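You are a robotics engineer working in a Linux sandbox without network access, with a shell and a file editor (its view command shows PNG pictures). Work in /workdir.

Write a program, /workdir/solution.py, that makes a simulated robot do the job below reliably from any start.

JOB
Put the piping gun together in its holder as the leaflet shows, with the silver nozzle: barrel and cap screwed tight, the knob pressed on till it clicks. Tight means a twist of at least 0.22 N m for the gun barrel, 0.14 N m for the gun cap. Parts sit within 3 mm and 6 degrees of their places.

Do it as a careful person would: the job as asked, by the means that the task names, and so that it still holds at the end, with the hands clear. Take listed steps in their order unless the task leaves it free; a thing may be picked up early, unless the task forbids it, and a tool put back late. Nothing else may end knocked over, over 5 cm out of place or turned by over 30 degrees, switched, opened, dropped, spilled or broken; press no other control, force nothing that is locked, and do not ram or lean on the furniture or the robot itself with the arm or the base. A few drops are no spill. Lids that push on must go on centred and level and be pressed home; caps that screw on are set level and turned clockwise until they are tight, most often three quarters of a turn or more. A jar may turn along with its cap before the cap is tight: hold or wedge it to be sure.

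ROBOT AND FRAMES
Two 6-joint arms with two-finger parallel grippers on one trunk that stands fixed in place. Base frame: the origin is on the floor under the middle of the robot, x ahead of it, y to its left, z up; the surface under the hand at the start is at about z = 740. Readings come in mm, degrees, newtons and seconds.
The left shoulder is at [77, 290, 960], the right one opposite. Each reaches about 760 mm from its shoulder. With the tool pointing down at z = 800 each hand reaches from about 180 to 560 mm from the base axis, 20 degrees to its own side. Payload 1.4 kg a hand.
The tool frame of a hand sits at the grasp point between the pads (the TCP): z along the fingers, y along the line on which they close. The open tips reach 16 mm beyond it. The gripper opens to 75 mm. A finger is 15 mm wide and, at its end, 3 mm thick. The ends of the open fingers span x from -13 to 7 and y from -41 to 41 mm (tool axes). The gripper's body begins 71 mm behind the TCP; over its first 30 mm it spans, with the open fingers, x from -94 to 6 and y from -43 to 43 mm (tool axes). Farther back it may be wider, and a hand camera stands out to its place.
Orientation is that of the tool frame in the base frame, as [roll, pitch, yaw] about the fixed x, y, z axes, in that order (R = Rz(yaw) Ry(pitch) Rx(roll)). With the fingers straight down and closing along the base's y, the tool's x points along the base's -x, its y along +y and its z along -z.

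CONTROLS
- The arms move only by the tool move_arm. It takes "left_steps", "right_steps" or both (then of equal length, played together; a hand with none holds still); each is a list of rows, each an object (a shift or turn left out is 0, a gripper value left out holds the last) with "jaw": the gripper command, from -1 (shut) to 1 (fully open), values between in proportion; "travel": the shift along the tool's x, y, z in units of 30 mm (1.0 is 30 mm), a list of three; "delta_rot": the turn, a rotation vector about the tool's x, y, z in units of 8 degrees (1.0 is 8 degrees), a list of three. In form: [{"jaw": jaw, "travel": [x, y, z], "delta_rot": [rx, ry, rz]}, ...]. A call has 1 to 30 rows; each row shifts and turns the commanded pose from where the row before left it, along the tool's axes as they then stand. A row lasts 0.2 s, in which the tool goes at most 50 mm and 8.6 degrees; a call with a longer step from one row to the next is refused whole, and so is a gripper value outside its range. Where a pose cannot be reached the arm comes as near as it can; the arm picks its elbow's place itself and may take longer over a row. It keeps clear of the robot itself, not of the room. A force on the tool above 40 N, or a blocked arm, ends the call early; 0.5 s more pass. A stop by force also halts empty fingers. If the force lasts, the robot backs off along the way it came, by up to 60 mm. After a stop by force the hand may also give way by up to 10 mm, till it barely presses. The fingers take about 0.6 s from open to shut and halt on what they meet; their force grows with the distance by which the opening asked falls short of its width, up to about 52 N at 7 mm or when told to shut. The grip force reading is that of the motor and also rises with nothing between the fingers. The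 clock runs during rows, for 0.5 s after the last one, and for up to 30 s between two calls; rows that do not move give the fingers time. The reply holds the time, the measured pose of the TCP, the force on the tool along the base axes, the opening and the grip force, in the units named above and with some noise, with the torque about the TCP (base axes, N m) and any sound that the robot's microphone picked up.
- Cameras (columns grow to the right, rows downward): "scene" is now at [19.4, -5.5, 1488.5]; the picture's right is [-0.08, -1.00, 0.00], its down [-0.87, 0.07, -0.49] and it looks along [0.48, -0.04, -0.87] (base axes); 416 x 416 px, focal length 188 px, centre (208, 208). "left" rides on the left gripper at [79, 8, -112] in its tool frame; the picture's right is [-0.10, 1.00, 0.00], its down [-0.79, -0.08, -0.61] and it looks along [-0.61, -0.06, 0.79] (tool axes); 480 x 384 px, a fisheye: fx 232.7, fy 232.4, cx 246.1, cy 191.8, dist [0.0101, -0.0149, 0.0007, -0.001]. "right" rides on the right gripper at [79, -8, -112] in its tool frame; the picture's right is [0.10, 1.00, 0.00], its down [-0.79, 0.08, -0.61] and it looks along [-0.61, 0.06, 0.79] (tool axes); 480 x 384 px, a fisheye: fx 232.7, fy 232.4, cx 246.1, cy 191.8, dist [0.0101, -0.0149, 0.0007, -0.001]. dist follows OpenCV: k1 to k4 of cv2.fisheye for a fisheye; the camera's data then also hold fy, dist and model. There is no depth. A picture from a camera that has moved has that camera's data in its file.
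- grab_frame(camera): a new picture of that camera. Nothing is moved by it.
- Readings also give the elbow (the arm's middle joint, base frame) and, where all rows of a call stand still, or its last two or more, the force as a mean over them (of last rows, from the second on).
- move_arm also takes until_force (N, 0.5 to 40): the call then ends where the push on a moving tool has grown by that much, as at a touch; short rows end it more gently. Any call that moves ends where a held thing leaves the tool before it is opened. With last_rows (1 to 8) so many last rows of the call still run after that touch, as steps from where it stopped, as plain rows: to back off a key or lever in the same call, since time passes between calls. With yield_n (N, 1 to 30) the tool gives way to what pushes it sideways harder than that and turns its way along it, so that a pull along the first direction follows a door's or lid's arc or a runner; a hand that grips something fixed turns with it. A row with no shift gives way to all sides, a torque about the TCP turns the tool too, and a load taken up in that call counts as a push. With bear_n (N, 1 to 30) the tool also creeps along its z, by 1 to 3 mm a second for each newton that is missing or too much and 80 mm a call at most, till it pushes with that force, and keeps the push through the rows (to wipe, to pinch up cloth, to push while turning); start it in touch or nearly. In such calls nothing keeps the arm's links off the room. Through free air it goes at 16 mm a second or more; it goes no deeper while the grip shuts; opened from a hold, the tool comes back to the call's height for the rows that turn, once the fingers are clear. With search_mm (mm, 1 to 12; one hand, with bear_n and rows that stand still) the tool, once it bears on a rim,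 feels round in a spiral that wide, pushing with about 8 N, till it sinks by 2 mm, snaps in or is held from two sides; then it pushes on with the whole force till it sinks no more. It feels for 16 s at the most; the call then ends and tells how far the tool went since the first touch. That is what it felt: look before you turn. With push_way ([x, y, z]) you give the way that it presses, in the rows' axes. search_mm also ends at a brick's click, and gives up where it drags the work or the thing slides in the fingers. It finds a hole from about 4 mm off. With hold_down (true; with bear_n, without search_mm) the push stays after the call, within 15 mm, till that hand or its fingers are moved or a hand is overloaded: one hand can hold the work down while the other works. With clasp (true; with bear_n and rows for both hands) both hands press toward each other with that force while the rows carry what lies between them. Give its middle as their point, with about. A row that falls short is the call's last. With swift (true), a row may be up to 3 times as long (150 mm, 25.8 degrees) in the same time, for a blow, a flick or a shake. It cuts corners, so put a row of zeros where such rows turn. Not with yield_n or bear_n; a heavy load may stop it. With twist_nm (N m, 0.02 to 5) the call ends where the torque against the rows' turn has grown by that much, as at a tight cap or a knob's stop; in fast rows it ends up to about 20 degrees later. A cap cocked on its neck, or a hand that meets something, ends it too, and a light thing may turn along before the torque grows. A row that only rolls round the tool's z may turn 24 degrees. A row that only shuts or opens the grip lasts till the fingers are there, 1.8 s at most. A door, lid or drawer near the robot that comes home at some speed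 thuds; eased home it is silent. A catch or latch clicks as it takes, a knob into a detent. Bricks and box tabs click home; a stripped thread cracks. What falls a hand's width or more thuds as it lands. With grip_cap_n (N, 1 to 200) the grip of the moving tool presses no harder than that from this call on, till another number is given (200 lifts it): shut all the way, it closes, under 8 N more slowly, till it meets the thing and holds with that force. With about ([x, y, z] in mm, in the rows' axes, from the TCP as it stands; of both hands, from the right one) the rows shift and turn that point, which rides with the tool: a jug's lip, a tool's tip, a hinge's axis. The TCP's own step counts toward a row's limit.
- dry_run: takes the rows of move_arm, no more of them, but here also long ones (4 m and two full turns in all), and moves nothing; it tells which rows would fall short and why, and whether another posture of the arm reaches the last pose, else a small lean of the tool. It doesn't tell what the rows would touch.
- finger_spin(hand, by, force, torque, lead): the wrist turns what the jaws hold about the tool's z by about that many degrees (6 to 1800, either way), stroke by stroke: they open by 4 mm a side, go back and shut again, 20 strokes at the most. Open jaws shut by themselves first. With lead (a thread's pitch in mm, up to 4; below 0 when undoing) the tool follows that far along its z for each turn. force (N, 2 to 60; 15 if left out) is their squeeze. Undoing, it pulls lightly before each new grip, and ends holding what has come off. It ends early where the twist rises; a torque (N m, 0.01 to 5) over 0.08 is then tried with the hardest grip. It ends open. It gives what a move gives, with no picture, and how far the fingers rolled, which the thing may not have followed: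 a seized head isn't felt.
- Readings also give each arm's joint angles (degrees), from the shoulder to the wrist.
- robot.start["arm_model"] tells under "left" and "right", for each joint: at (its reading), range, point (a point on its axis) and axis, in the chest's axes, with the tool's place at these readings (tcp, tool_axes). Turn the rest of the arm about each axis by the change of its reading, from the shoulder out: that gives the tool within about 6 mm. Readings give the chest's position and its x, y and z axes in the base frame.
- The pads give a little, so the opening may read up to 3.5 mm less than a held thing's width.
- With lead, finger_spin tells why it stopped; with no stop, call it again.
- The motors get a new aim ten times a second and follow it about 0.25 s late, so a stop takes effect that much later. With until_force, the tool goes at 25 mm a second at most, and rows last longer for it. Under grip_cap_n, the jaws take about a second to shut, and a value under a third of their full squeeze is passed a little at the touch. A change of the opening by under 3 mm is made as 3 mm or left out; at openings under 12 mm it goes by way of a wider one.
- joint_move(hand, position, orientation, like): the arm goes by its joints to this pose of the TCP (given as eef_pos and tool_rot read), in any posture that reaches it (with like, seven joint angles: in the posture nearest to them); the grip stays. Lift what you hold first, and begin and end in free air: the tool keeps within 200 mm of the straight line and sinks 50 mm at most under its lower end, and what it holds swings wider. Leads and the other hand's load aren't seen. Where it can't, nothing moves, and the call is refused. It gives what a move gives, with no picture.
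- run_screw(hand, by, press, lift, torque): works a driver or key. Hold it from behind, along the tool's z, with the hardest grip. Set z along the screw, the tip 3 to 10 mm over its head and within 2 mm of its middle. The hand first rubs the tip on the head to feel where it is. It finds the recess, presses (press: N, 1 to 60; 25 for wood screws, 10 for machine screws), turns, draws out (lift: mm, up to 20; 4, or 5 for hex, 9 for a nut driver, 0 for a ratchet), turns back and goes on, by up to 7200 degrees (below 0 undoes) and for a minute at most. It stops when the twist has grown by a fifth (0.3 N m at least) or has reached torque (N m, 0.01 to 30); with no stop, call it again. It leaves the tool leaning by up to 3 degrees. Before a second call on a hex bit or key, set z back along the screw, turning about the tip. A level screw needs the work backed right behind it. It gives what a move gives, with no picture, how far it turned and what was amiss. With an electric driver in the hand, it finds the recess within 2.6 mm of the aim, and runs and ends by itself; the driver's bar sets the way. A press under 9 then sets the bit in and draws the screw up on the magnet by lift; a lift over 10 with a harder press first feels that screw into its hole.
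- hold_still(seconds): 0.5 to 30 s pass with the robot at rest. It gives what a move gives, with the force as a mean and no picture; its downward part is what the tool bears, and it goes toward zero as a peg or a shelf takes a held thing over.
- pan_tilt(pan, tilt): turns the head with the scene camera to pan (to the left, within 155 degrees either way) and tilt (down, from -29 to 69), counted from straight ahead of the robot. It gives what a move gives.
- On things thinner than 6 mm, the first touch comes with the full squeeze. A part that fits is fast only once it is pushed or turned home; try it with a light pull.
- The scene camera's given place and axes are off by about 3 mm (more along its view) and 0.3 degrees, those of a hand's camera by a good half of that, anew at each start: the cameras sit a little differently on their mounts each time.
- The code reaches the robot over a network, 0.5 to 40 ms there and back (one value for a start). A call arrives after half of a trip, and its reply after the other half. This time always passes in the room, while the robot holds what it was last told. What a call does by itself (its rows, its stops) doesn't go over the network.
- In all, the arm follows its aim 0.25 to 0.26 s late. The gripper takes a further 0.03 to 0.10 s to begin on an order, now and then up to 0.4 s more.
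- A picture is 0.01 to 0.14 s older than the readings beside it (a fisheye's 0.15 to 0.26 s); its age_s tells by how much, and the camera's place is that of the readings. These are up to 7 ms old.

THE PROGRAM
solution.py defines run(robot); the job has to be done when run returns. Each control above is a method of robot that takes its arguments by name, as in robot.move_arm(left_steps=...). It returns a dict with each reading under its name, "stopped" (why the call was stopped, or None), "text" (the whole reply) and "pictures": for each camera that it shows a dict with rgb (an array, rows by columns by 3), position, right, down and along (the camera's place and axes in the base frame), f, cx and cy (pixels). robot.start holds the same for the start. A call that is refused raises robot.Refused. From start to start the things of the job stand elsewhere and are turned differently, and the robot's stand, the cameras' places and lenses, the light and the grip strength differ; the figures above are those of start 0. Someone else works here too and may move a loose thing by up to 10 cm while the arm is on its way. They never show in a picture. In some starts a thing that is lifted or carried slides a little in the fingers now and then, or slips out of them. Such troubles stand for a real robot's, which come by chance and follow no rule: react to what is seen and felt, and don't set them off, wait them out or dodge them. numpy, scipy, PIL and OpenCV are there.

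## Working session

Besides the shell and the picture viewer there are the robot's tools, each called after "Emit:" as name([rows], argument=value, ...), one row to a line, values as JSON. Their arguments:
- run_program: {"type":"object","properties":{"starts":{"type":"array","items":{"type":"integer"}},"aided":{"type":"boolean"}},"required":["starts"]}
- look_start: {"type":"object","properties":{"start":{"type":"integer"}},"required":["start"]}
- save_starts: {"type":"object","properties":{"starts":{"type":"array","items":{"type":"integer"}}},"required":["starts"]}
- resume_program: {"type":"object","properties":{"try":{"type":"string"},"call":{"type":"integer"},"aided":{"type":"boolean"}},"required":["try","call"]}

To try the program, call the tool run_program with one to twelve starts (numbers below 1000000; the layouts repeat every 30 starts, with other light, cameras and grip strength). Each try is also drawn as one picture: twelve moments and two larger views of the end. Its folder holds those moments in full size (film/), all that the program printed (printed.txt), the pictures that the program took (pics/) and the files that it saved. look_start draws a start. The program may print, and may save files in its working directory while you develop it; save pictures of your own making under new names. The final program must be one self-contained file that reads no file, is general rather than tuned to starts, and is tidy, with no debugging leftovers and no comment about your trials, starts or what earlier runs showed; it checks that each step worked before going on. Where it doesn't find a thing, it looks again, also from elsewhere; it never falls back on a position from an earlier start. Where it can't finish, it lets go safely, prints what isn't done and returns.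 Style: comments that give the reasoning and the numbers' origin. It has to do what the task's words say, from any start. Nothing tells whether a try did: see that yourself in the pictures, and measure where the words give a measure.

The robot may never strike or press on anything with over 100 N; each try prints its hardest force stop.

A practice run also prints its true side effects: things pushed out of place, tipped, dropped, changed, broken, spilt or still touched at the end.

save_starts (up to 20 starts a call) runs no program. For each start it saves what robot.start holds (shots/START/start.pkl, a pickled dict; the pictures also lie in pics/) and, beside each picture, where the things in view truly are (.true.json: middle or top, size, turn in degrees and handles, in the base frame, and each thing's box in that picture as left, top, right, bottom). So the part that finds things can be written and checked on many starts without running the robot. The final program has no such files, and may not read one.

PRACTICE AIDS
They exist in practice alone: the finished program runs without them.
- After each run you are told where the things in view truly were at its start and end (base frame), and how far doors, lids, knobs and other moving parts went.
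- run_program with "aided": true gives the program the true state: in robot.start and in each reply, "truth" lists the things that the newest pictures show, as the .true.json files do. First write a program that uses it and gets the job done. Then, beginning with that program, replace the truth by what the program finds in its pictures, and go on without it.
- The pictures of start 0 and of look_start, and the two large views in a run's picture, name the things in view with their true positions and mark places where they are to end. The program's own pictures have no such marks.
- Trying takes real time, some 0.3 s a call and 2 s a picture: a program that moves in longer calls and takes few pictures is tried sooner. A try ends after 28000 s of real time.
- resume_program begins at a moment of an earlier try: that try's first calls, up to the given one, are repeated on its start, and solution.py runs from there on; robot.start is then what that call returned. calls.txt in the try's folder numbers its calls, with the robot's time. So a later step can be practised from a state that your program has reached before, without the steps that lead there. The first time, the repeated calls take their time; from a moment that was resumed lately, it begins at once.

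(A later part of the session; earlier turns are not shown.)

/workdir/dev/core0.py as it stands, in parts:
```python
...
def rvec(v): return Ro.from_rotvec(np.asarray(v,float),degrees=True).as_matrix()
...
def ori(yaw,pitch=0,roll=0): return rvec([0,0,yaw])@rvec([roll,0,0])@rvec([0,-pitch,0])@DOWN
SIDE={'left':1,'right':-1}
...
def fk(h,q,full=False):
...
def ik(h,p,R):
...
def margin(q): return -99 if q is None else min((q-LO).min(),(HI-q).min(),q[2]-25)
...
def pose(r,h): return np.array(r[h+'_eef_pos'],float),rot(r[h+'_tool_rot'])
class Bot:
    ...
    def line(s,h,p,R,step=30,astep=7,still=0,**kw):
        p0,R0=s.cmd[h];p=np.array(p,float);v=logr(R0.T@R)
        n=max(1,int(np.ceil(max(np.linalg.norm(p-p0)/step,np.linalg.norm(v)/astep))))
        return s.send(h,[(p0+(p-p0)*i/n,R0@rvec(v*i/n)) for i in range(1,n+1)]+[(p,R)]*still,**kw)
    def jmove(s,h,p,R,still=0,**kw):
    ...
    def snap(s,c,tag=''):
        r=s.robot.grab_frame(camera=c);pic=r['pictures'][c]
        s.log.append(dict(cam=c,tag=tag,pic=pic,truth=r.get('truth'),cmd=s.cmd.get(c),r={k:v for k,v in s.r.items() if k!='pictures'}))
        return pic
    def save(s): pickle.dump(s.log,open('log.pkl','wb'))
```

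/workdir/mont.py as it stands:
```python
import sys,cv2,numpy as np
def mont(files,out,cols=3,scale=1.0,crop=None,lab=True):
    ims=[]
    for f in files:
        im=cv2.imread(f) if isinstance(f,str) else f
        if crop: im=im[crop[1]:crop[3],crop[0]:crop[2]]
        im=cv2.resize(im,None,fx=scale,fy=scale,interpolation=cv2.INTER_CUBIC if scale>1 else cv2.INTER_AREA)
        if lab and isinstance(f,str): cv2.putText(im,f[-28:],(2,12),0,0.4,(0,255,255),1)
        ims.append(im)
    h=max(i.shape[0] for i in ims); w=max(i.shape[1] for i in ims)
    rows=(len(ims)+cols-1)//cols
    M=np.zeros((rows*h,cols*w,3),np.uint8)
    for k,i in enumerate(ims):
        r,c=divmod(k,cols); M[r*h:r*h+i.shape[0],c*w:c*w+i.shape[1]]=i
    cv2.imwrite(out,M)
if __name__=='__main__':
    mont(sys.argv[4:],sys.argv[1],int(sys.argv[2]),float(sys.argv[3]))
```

View /workdir/v/a.png

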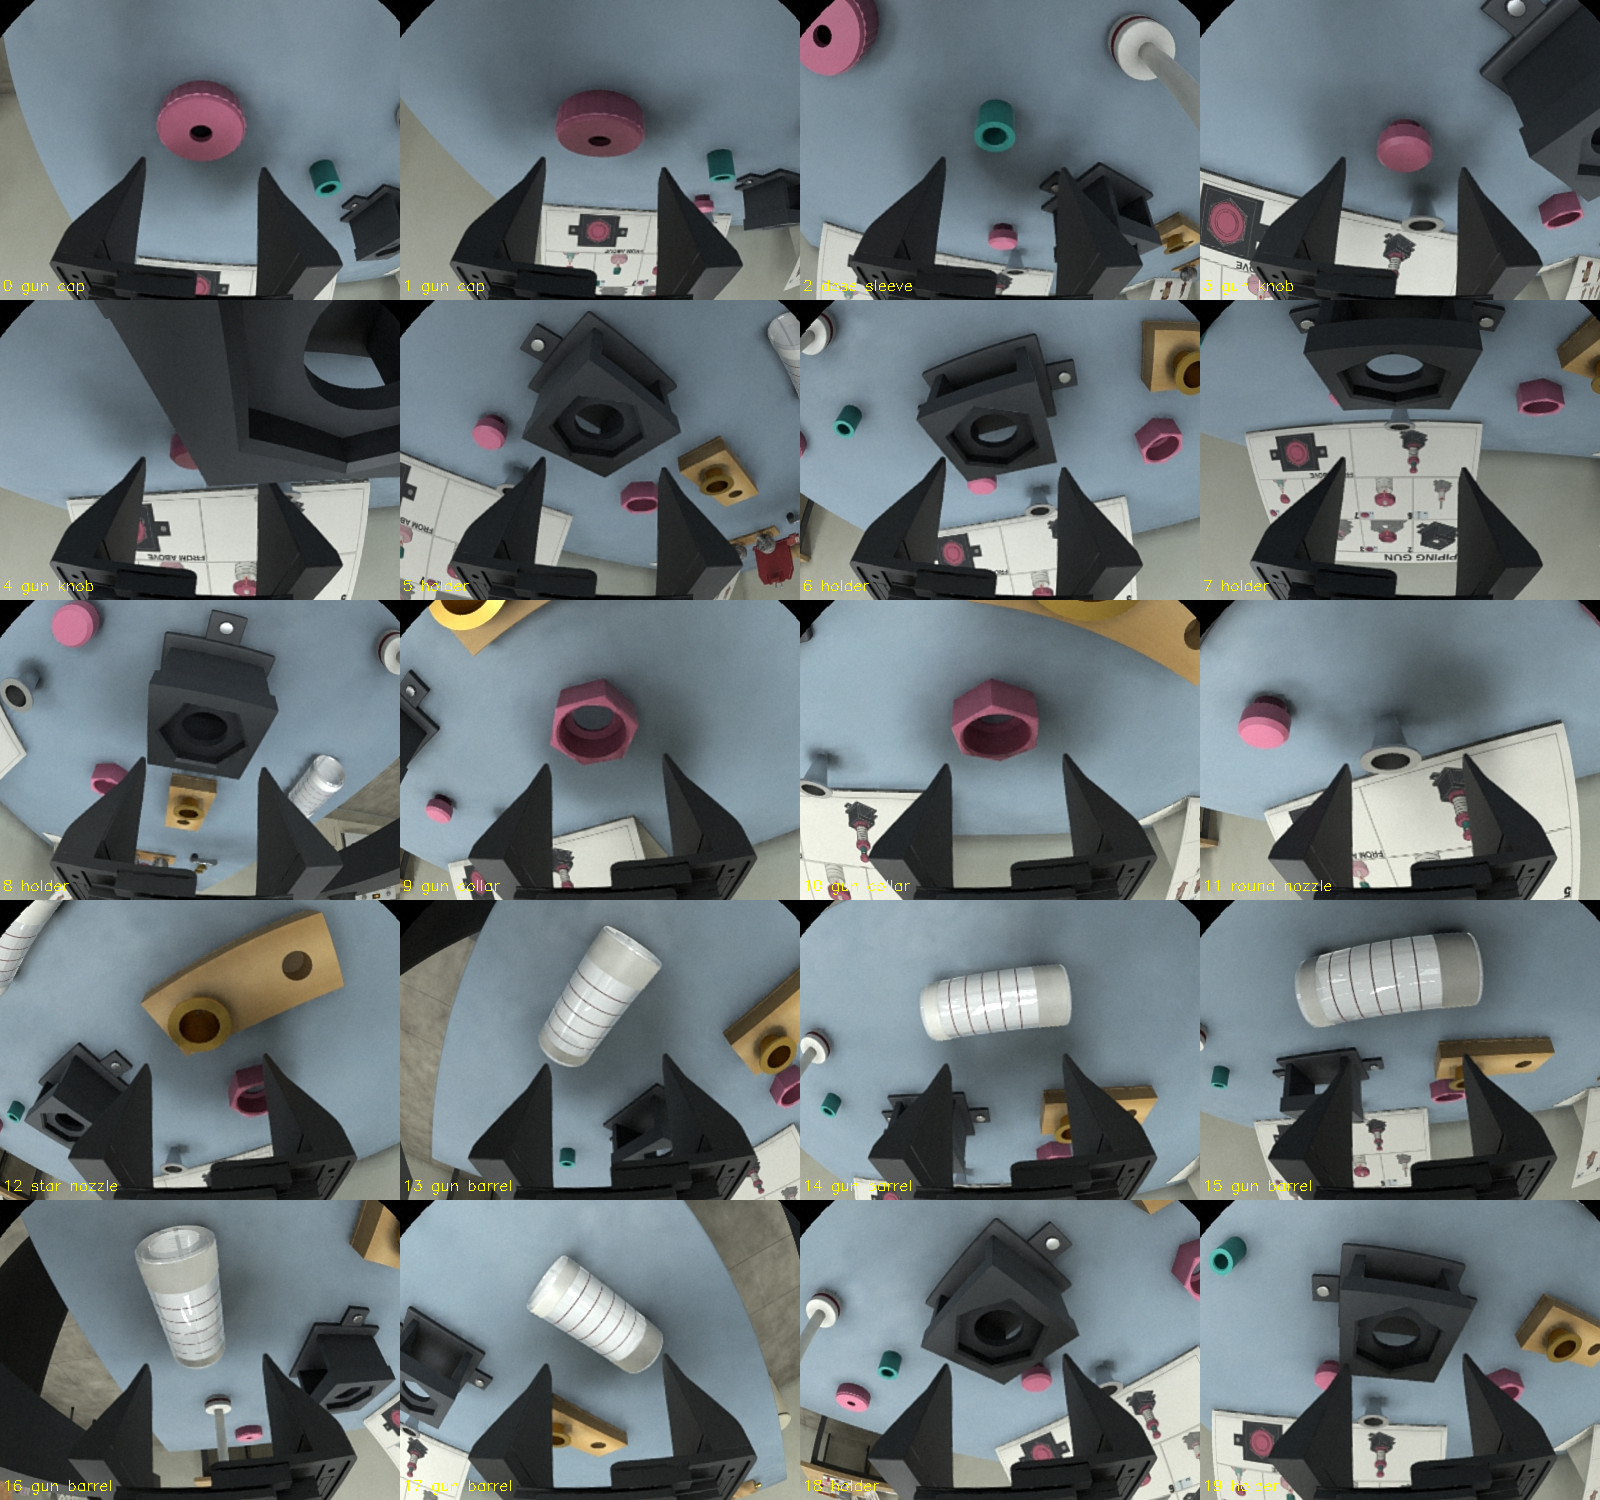

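```bash
cd /workdir; python3 - <<'E'
import pickle,cv2,numpy as np
from mont import mont
L=[l for l in pickle.load(open('runs/005_start0/log.pkl','rb')) if 'cam' in l]
ims=[]
for i,c,g in ((6,(140,20,340,190),.55),(8,(160,0,360,190),.55),(19,(130,30,330,200),.55),(15,(125,0,335,170),1.5),(16,(120,10,320,180),1.5),(9,(140,40,340,200),.8)):
    im=L[i]['pic']['rgb'][c[1]:c[3],c[0]:c[2],::-1]
    im=(255*(im/255.)**g).astype('u1')
    im=cv2.resize(im,None,fx=3,fy=3,interpolation=cv2.INTER_CUBIC);ims.append(im)
mont(ims,'v/a.png',3)
E
```

```text
(no output)
```

View /workdir/v/a.png

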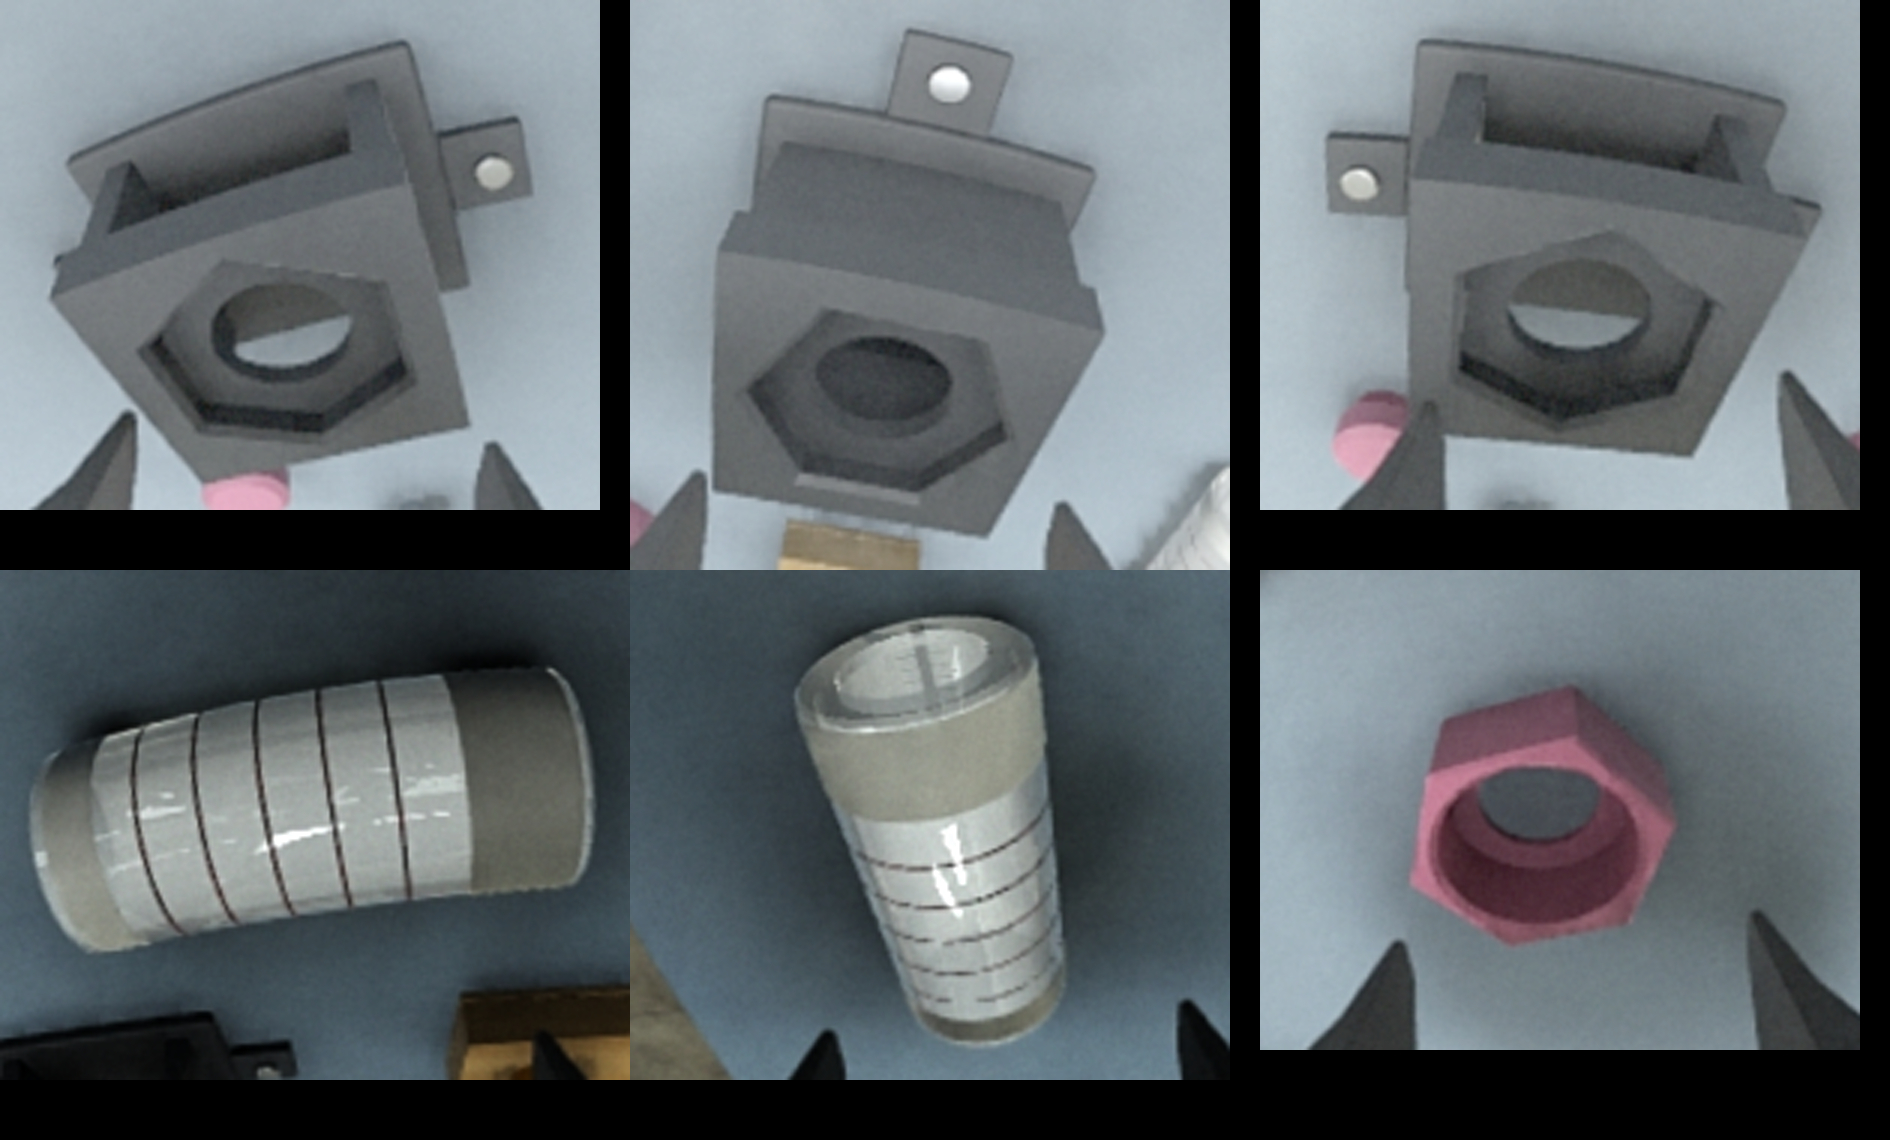

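```bash
cd /workdir; cat > dev/ba0.py <<'E'
import sys;sys.path.insert(0,'/workdir/dev')
from core0 import *
from scipy.optimize import least_squares
L=[l for l in pickle.load(open('runs/005_start0/log.pkl','rb')) if 'cam' in l]
def proj(pic,Pc):
    r=np.hypot(Pc[...,0],Pc[...,1])+1e-9;t=np.arctan2(r,Pc[...,2]);k=pic['dist'];t2=t*t
    d=t*(1+t2*(k[0]+t2*(k[1]+t2*(k[2]+t2*k[3]))))/r
    return np.stack([pic['f']*d*Pc[...,0]+pic['cx'],pic['fy']*d*Pc[...,1]+pic['cy']],-1)
def pts(g):
    bx,by,bz,tx,ty,tz,bo,boz,hr=g
    D={'bolt+':(0,bo,boz),'bolt-':(0,-bo,boz)}
    for a,i in(('+',1),('-',-1)):
        for b,j in(('+',1),('-',-1)):
            D['b'+a+b]=(i*bx,j*by,bz);D['t'+a+b]=(i*tx,j*ty,tz)
    for k in range(6):D['h%d'%k]=(hr*np.cos(k*np.pi/3),hr*np.sin(k*np.pi/3),tz)
    return D
obs={6:((140,20,0),{'b--':(68,160),'b-+':(408,42),'b++':(469,286),'t--':(51,297),'t-+':(408,180),'t++':(469,425),'bolt+':(494,172),'h3':(222,260),'h2':(388,283),'h1':(416,381),'h0':(325,434),'h5':(200,427),'h4':(137,350)}),
8:((160,0,630),{'bolt-':(949,84),'b+-':(767,96),'b--':(1095,170),'t+-':(719,250),'t--':(1104,331),'t-+':(988,536),'t++':(713,491),'h5':(828,309),'h4':(990,340),'h3':(1012,441),'h2':(920,504),'h1':(795,485),'h0':(746,391)}),
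19:((130,30,1260),{'bolt-':(1359,184),'b--':(1420,41),'b-+':(1785,103),'b++':(1821,207),'t--':(1412,178),'t-+':(1805,238),'t++':(1693,457),'h3':(1611,229),'h2':(1720,305),'h1':(1682,395),'h0':(1562,432),'h5':(1452,378),'h4':(1455,275)})}
def f(x):
    D=pts(x[:9]);res=[(x[6]-58)*10,(x[2]-4)*10]
    for n,(i,(o,O)) in enumerate(obs.items()):
        pic=L[i]['pic'];d=x[9+6*n:15+6*n]
        C=np.c_[pic['right'],pic['down'],pic['along']];C=rvec(d[3:])@C;c=pic['position']+d[:3]
        for k,(u,v) in O.items():
            uv=np.array([o[0]+(u-o[2]+.5)/3-.5,o[1]+(v+.5)/3-.5])
            res+=list(proj(pic,(np.array(D[k])+[435,0,740]-c)@C)-uv)
    return res
s=least_squares(f,np.r_[45,45,4,38,38,55,58,5,31,np.zeros(18)])
print(s.x[:9]);print(s.x[9:].reshape(3,6));print(np.std(s.fun))
E
python3 dev/ba0.py
```

```text
[33.31 44.93  4.   35.36 32.88 63.   58.   17.92 29.14]
[[  0.44   0.69   0.94   4.74  -1.96  -1.2 ]
 [-12.07   9.63   5.19  -1.05  -0.74  -1.88]
 [-11.36  32.05 -13.27  -4.35  -7.58 -10.91]]
4.735022733896086
```

```bash
cd /workdir; sed -i "s/'b++':(1821,207),//" dev/ba0.py; python3 dev/ba0.py
```

```text
[39.97 44.87  4.   36.41 36.19 59.72 58.    7.68 30.73]
[[ -5.88   7.9    2.14   2.75  -2.48  -1.99]
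 [-10.81   0.37   2.77   1.37  -0.48  -1.81]
 [ -4.65  10.38   2.96   0.85   0.61  -4.22]]
0.7254247322453685
```

```bash
cd /workdir; cat > dev/e2.py <<'E'
def run(robot):
    b=Bot(robot)
    T={t['name']:np.array(t['centre']) for t in robot.start['truth']}
    H=T['nozzle block']+[10,-190,50];P=T.get('gun plunger',np.zeros(3))
    rng=np.random.default_rng(int(P[0]))
    G=np.array([[0,y,16] for y in(-41,41)]+[[x,y,-71] for x in(-94,6) for y in(-50,0,50)]+[[95,0,-95],[95,0,-125],[50,0,-110],[-20,41,-30],[-20,-41,-30]])
    def clear(p,R):
        W=p+G@R.T
        return W[:,2].min()>815 and not np.any((np.hypot(*(W[:,:2]-P[:2]).T)<50)&(W[:,2]<900))
    def path_ok(h,q0,q1): return all(clear(*fk(h,q0+(q1-q0)*t)) for t in np.linspace(0,1,15))
    for h in SIDE:
        b.jmove(h,[330,330*SIDE[h],980],ori(0,10))
    for h in SIDE:
        s=SIDE[h];az=np.degrees(np.arctan2(H[1]-300*s,H[0]-60));n=0
        for tries in range(4000):
            R=ori(az+rng.uniform(-110,110),rng.uniform(-25,55),rng.choice([0,rng.uniform(-25,25)]))
            a=np.radians(rng.uniform(-5,22));d=np.array([-np.sin(a),rng.uniform(-.3,.3),np.cos(a)])
            p=H-R@(np.array([79,0,-112])+d*rng.uniform(130,260))
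            q=ik(h,p,R)
            if margin(q)<4 or not path_ok(h,ik(h,*b.cmd[h]),q):continue
            b.jmove(h,p,R,still=1);b.snap(h,'holder');n+=1
            if n==26:break
        b.jmove(h,[330,330*s,980],ori(0,10))
        if h=='right' and P[0]==312 or h=='left' and P[0]==312:
            b.jmove(h,[450,300*s,1050],ori(0,70))
            for w in(75,60,45,30,15,0,75):
                b.line(h,*b.cmd[h],jaw=w/37.5-1,still=4);b.snap(h,'finger');print(b.r[h+'_width'])
            b.jmove(h,[330,330*s,980],ori(0,10))
    if P[0]==312:
        b.jmove('right',[400,-60,930],ori(0,0+15))
        for p,R in(([400,100,1000],ori(-90,60)),([330,120,960],ori(-70,70))):
            if margin(ik('left',np.array(p),R))>0:b.jmove('left',p,R,still=1);b.snap('left','other')
    b.save()
E
cat dev/core0.py dev/e2.py > solution.py
```

```text
(no output)
```

Emit:
run_program(starts=[0,3,10,22], aided=true)

```text
start 0: the program ran to its end; ended at 193 s after 145 calls; force stops 0; side effects: none; picture: runs/006_start0/film.png
truly, at the start (base frame, mm): gun collar middle [531.0, 153.0, 752.0], turned -13.0 degrees; round nozzle middle [599.0, 1.0, 757.0], turned -54.0 degrees; gun plunger middle [312.0, -96.0, 807.0], turned -128.0 degrees; dose sleeve middle [398.0, -134.0, 751.0], turned -141.0 degrees; gun barrel middle [290.0, 85.0, 760.0], turned -85.0 degrees; gun cap middle [374.0, -243.0, 749.0], turned 12.0 degrees; gun knob middle [538.0, -53.0, 752.0], turned -97.0 degrees; star nozzle middle [425.0, 154.0, 762.0], turned -90.0 degrees; nozzle block middle [425.0, 190.0, 750.0], turned -90.0 degrees; mill crank middle [340.0, 490.0, 749.0], turned 0.0 degrees
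truly, at the end (base frame, mm): gun collar middle [531.0, 153.0, 752.0], turned -13.0 degrees; round nozzle middle [599.0, 1.0, 757.0], turned -54.0 degrees; gun plunger middle [312.0, -96.0, 807.0], turned -128.0 degrees; dose sleeve middle [398.0, -134.0, 751.0], turned -141.0 degrees; gun barrel middle [290.0, 85.0, 760.0], turned -85.0 degrees; gun cap middle [374.0, -243.0, 749.0], turned 12.0 degrees; gun knob middle [538.0, -53.0, 752.0], turned -97.0 degrees; star nozzle middle [425.0, 154.0, 762.0], turned -90.0 degrees; nozzle block middle [425.0, 190.0, 750.0], turned -90.0 degrees; leaflet middle [766.0, -77.0, 873.0], turned -88.0 degrees; mill crank middle [340.0, 490.0, 749.0], turned 0.0 degrees
75.0
60.0
45.0
30.1
15.0
0.0
75.0
75.0
60.0
45.0
30.1
15.0
0.0
75.0

start 3: the program ran to its end; ended at 136 s after 108 calls; force stops 0; side effects: none; picture: runs/006_start3/film.png
truly, at the start (base frame, mm): gun collar middle [290.0, 327.0, 752.0], turned -89.0 degrees; round nozzle middle [257.0, -19.0, 757.0], turned -74.0 degrees; gun plunger middle [463.0, -245.0, 807.0], turned 172.0 degrees; dose sleeve middle [222.0, -93.0, 751.0], turned 59.0 degrees; gun barrel middle [529.0, 104.0, 760.0], turned 63.0 degrees; gun cap middle [402.0, -129.0, 749.0], turned -121.0 degrees; gun knob middle [281.0, 187.0, 752.0], turned 20.0 degrees; star nozzle middle [375.0, 204.0, 762.0], turned -90.0 degrees; nozzle block middle [375.0, 240.0, 750.0], turned -90.0 degrees; mill crank middle [290.0, 540.0, 749.0], turned 0.0 degrees; long shaft roller middle [403.0, 582.0, 770.0], turned 16.0 degrees
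truly, at the end (base frame, mm): gun collar middle [290.0, 327.0, 752.0], turned -89.0 degrees; round nozzle middle [257.0, -19.0, 757.0], turned -74.0 degrees; gun plunger middle [463.0, -245.0, 807.0], turned 172.0 degrees; dose sleeve middle [222.0, -93.0, 751.0], turned 59.0 degrees; gun barrel middle [529.0, 104.0, 760.0], turned 63.0 degrees; gun cap middle [402.0, -129.0, 749.0], turned -121.0 degrees; gun knob middle [281.0, 187.0, 752.0], turned 20.0 degrees; nozzle block middle [375.0, 240.0, 750.0], turned -90.0 degrees; star nozzle middle [375.0, 204.0, 762.0], turned -90.0 degrees; mill crank middle [290.0, 540.0, 749.0], turned 0.0 degrees; long shaft roller middle [403.0, 582.0, 770.0], turned 16.0 degrees; thumb nut middle [280.0, 625.0, 748.0], turned -90.0 degrees; roller rest middle [445.0, 605.0, 747.0], turned -90.0 degrees; short shaft roller middle [487.0, 605.0, 770.0], turned 1.0 degrees

start 10: the program ran to its end; ended at 158 s after 108 calls; force stops 0; side effects: none; picture: runs/006_start10/film.png
truly, at the start (base frame, mm): gun collar middle [302.0, -204.0, 752.0], turned -85.0 degrees; round nozzle middle [264.0, 28.0, 757.0], turned 122.0 degrees; gun plunger middle [350.0, -108.0, 807.0], turned -93.0 degrees; dose sleeve middle [500.0, -108.0, 751.0], turned -106.0 degrees; gun barrel middle [535.0, 138.0, 760.0], turned 64.0 degrees; gun cap middle [593.0, 16.0, 749.0], turned 126.0 degrees; gun knob middle [568.0, -193.0, 752.0], turned 169.0 degrees; mill crank middle [340.0, 440.0, 749.0], turned 0.0 degrees; thumb nut middle [330.0, 525.0, 748.0], turned -90.0 degrees; long shaft roller middle [453.0, 482.0, 770.0], turned 16.0 degrees; thumb nut middle [330.0, 585.0, 748.0], turned -90.0 degrees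; roller rest middle [495.0, 505.0, 747.0], turned -90.0 degrees; short shaft roller middle [537.0, 505.0, 770.0], turned 1.0 degrees; star nozzle middle [425.0, 104.0, 762.0], turned -90.0 degrees; nozzle block middle [425.0, 140.0, 750.0], turned -90.0 degrees
truly, at the end (base frame, mm): gun collar middle [302.0, -204.0, 752.0], turned -85.0 degrees; round nozzle middle [264.0, 28.0, 757.0], turned 122.0 degrees; gun plunger middle [350.0, -108.0, 807.0], turned -93.0 degrees; dose sleeve middle [500.0, -108.0, 751.0], turned -106.0 degrees; gun barrel middle [535.0, 138.0, 760.0], turned 64.0 degrees; gun cap middle [593.0, 16.0, 749.0], turned 126.0 degrees; gun knob middle [568.0, -193.0, 752.0], turned 169.0 degrees; mill crank middle [340.0, 440.0, 749.0], turned 0.0 degrees; long shaft roller middle [453.0, 482.0, 770.0], turned 16.0 degrees; thumb nut middle [330.0, 525.0, 748.0], turned -90.0 degrees; nozzle block middle [425.0, 140.0, 750.0], turned -90.0 degrees; star nozzle middle [425.0, 104.0, 762.0], turned -90.0 degrees; roller rest middle [495.0, 505.0, 747.0], turned -90.0 degrees; short shaft roller middle [537.0, 505.0, 770.0], turned 1.0 degrees; thumb nut middle [330.0, 585.0, 748.0], turned -90.0 degrees

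start 22: the program ran to its end; ended at 160 s after 108 calls; force stops 0; side effects: none; picture: runs/006_start22/film.png
truly, at the start (base frame, mm): gun collar middle [265.0, 150.0, 752.0], turned -64.0 degrees; round nozzle middle [270.0, 10.0, 757.0], turned 61.0 degrees; gun plunger middle [357.0, -264.0, 807.0], turned -148.0 degrees; dose sleeve middle [449.0, -205.0, 751.0], turned -29.0 degrees; gun barrel middle [490.0, -72.0, 760.0], turned -36.0 degrees; gun cap middle [346.0, -158.0, 749.0], turned -117.0 degrees; gun knob middle [302.0, -90.0, 752.0], turned 89.0 degrees; star nozzle middle [375.0, 154.0, 762.0], turned -90.0 degrees; nozzle block middle [375.0, 190.0, 750.0], turned -90.0 degrees
truly, at the end (base frame, mm): gun collar middle [265.0, 150.0, 752.0], turned -64.0 degrees; round nozzle middle [270.0, 10.0, 757.0], turned 61.0 degrees; gun plunger middle [357.0, -264.0, 807.0], turned -148.0 degrees; dose sleeve middle [449.0, -205.0, 751.0], turned -29.0 degrees; gun barrel middle [490.0, -72.0, 760.0], turned -36.0 degrees; gun cap middle [346.0, -158.0, 749.0], turned -117.0 degrees; gun knob middle [302.0, -90.0, 752.0], turned 89.0 degrees; nozzle block middle [375.0, 190.0, 750.0], turned -90.0 degrees; star nozzle middle [375.0, 154.0, 762.0], turned -90.0 degrees; mill crank middle [290.0, 490.0, 749.0], turned 0.0 degrees; long shaft roller middle [403.0, 532.0, 770.0], turned 16.0 degrees; thumb nut middle [280.0, 575.0, 748.0], turned -90.0 degrees; roller rest middle [445.0, 555.0, 747.0], turned -90.0 degrees; short shaft roller middle [487.0, 555.0, 770.0], turned 1.0 degrees; thumb nut middle [280.0, 635.0, 748.0], turned -90.0 degrees
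```

```bash
cd /workdir; python3 - <<'E'
import pickle,cv2,numpy as np
from mont import mont
L=[l for l in pickle.load(open('runs/006_start0/log.pkl','rb')) if 'cam' in l]
F=[l for l in L if l['tag']=='finger' and l['cam']=='right']
ims=[]
for l in [F[0],F[2],F[5]]:
    im=l['pic']['rgb'][140:384,70:400,::-1]
    im=(255*(im/255.)**.6).astype('u1')
    ims.append(cv2.resize(im,None,fx=2.5,fy=2.5,interpolation=cv2.INTER_CUBIC))
O=[l for l in L if l['tag']=='other'];print(len(O))
for l in O[:1]:
    im=l['pic']['rgb'][::-1,::-1,::-1];im=(255*(im/255.)**.6).astype('u1');ims.append(cv2.resize(im,None,fx=1.6,fy=1.6))
mont(ims,'v/a.png',2)
E
```

```text
2
```

View /workdir/v/a.png

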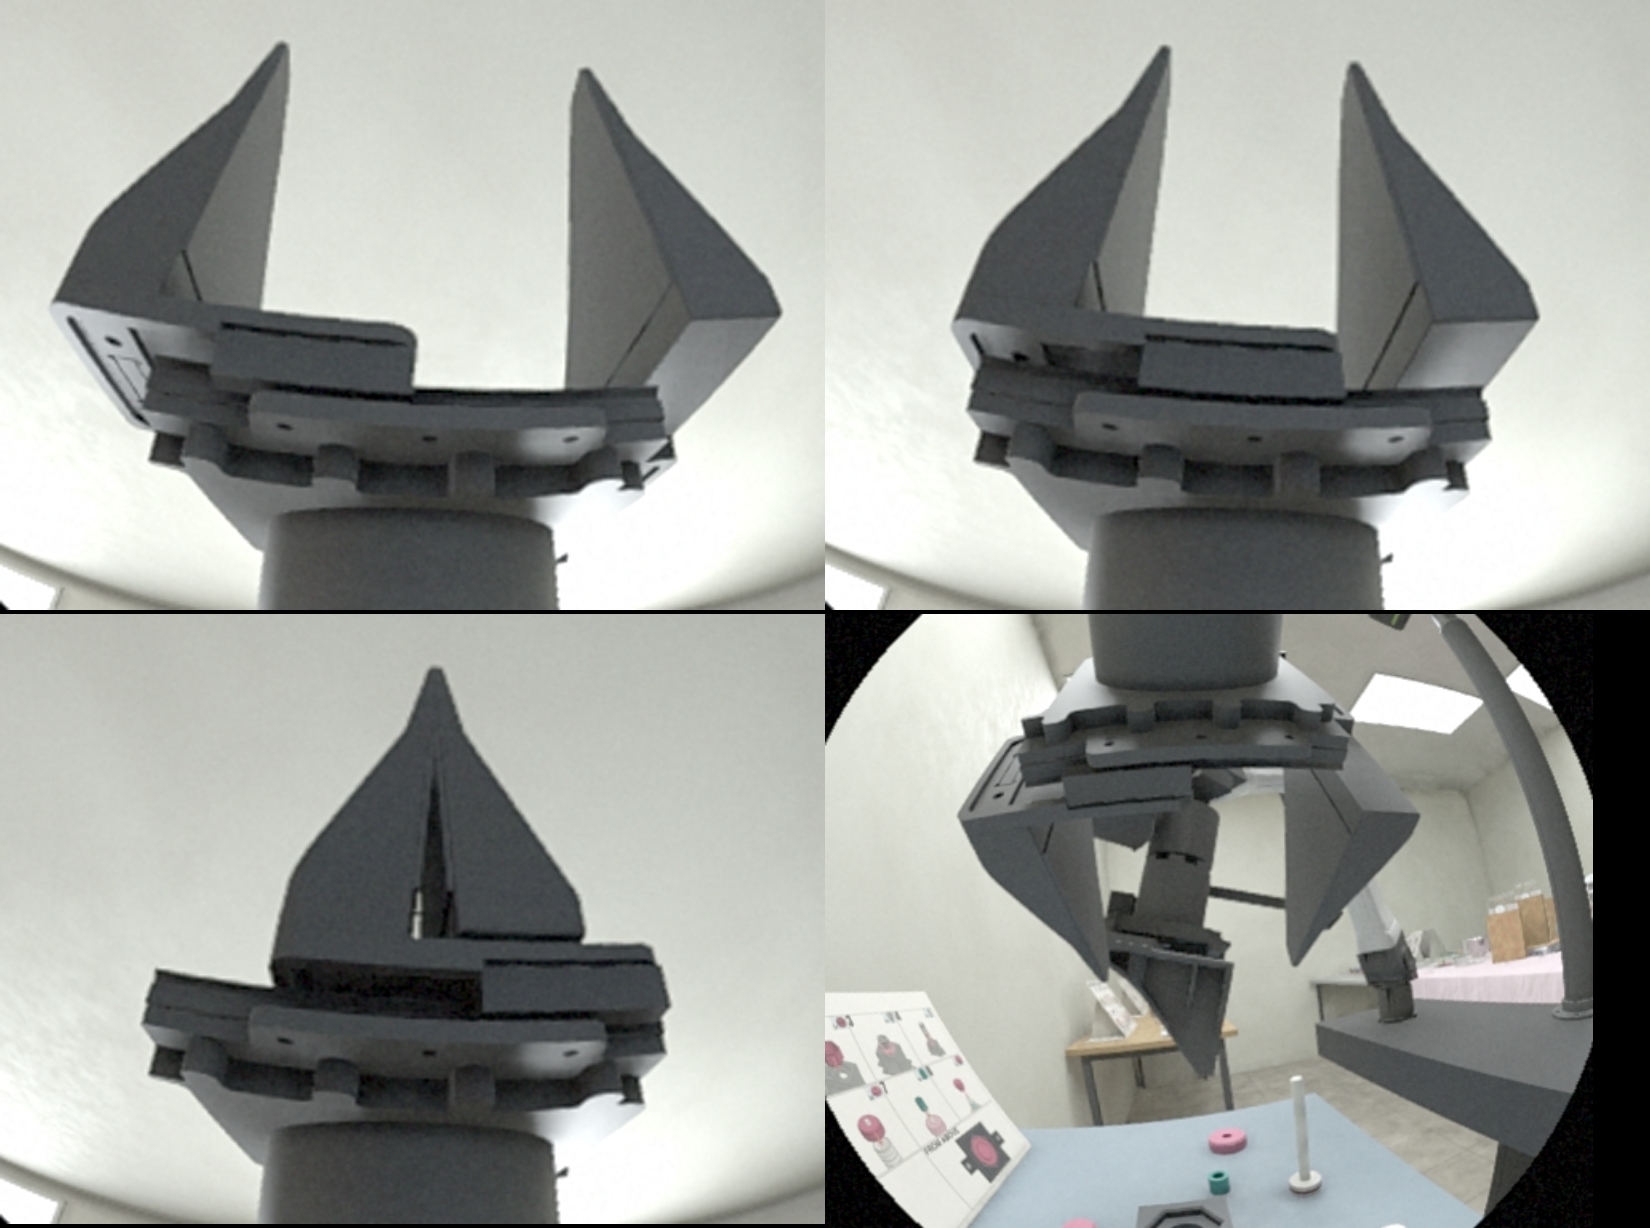

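```bash
cd /workdir; cat > dev/fing.py <<'E'
import sys;sys.path.insert(0,'/workdir/dev')
from core0 import *
from scipy.optimize import least_squares
L=[l for l in pickle.load(open('runs/006_start0/log.pkl','rb')) if 'cam' in l]
def proj(pic,Pc):
    r=np.hypot(Pc[...,0],Pc[...,1])+1e-9;t=np.arctan2(r,Pc[...,2]);k=pic['dist'];t2=t*t
    d=t*(1+t2*(k[0]+t2*(k[1]+t2*(k[2]+t2*k[3]))))/r
    return np.stack([pic['f']*d*Pc[...,0]+pic['cx'],pic['fy']*d*Pc[...,1]+pic['cy']],-1)
for h in SIDE:
  for l in [l for l in L if l['cam']==h][:3]:
    pic=l['pic'];p,R=pose(l['r'],h);C=R.T@np.c_[pic['right'],pic['down'],pic['along']];c=R.T@(pic['position']-p);print(h,c,np.round(C.T.ravel(),4).tolist())
D={'tip-':(-1,[(284,42),(340,46),(432,58)]),'out-':(-1,[(52,305),(127,320),(272,352)]),'knee-':(-1,[(100,215),(165,238),(293,260)]),'conc-':(-1,[(232,100),(297,112),(405,127)]),
'tip+':(1,[(586,68),(529,62),(440,58)]),'out+':(1,[(781,314),(713,317),(583,325)]),'knee+':(1,[(768,275),(703,279),(577,283)]),'in+':(1,[(690,320),(610,322),(460,325)]),'rack':(-1,[(414,330),(1338-825,335),(654,948-610)])}
for k,(s,uv) in D.items():
    uv=(np.array(uv)+.5)/2.5-.5+[70,140]
    f=lambda x:(proj(pic,(x+np.outer([37.5,22.5,0],[0,s,0])-c)@C)-uv).ravel()
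    r=least_squares(f,[0,0,-20]);print(k,r.x,np.std(r.fun))
# far edges: rays onto the pad plane
def ray(uv):
    r=least_squares(lambda x:proj(pic,np.r_[x,1])-uv,[0,0]);return C@np.r_[r.x,1]
for s,uvs in((-1,[(290,60),(283,150),(272,240),(262,308),(282,55),(230,160),(185,250)]),(1,[(574,90),(570,200),(567,300),(565,385),(590,85),(630,190),(672,283)])):
    for uv in uvs:
        d=ray((np.array(uv)+.5)/2.5-.5+[70,140]);print(s,uv,c+d*(s*37.5-c[1])/d[1])
E
python3 dev/fing.py
```

```text
left [  78.42    7.45 -112.31] [-0.0973, 0.9952, -0.0011, -0.786, -0.0775, -0.6134, -0.6106, -0.0589, 0.7899]
left [  77.89    7.63 -112.54] [-0.0975, 0.9952, -0.001, -0.7873, -0.0777, -0.6117, -0.6089, -0.059, 0.7911]
left [  78.06    8.1  -113.03] [-0.0978, 0.9952, -0.0009, -0.7879, -0.078, -0.6108, -0.608, -0.059, 0.7918]
right [  78.93   -8.02 -111.85] [0.0983, 0.9951, 0.0015, -0.7867, 0.0786, -0.6123, -0.6094, 0.0591, 0.7907]
right [  78.85   -8.58 -111.64] [0.0977, 0.9952, 0.0002, -0.7871, 0.0773, -0.612, -0.609, 0.0597, 0.7909]
right [  79.17   -7.66 -111.77] [0.0999, 0.995, 0.0009, -0.7874, 0.0796, -0.6113, -0.6083, 0.0604, 0.7914]
tip- [ 6.41 -2.8  13.28] 0.7225854707013962
out- [  6.28 -24.47 -70.18] 1.2810604473567175
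knee- [  3.93 -25.   -50.13] 2.450125146722528
conc- [  6.58  -7.98 -14.96] 1.561050442135124
tip+ [ 6.61 -0.7  13.07] 0.565231274643328
out+ [  8.17  21.02 -63.88] 0.7428255918836421
knee+ [  8.77  21.19 -56.03] 0.9789755763569532
in+ [  7.79   2.43 -64.04] 1.0465490951243714
rack [  6.44  33.02 -65.48] 0.57337265347794
-1 (290, 60) [  4.56 -37.5    8.69]
-1 (283, 150) [-13.44 -37.5   -4.31]
-1 (272, 240) [-26.13 -37.5  -22.7 ]
-1 (262, 308) [-32.45 -37.5  -38.2 ]
-1 (282, 55) [ 10.39 -37.5    1.22]
-1 (230, 160) [ 13.51 -37.5  -39.42]
-1 (185, 250) [ 16.61 -37.5  -62.56]
1 (574, 90) [-4.25 37.5  19.77]
1 (570, 200) [-25.09  37.5   -2.23]
1 (567, 300) [-41.18  37.5  -23.64]
1 (565, 385) [-52.78  37.5  -42.95]
1 (590, 85) [ 4.73 37.5   8.71]
1 (630, 190) [  5.71  37.5  -30.76]
1 (672, 283) [  9.32  37.5  -57.06]
```

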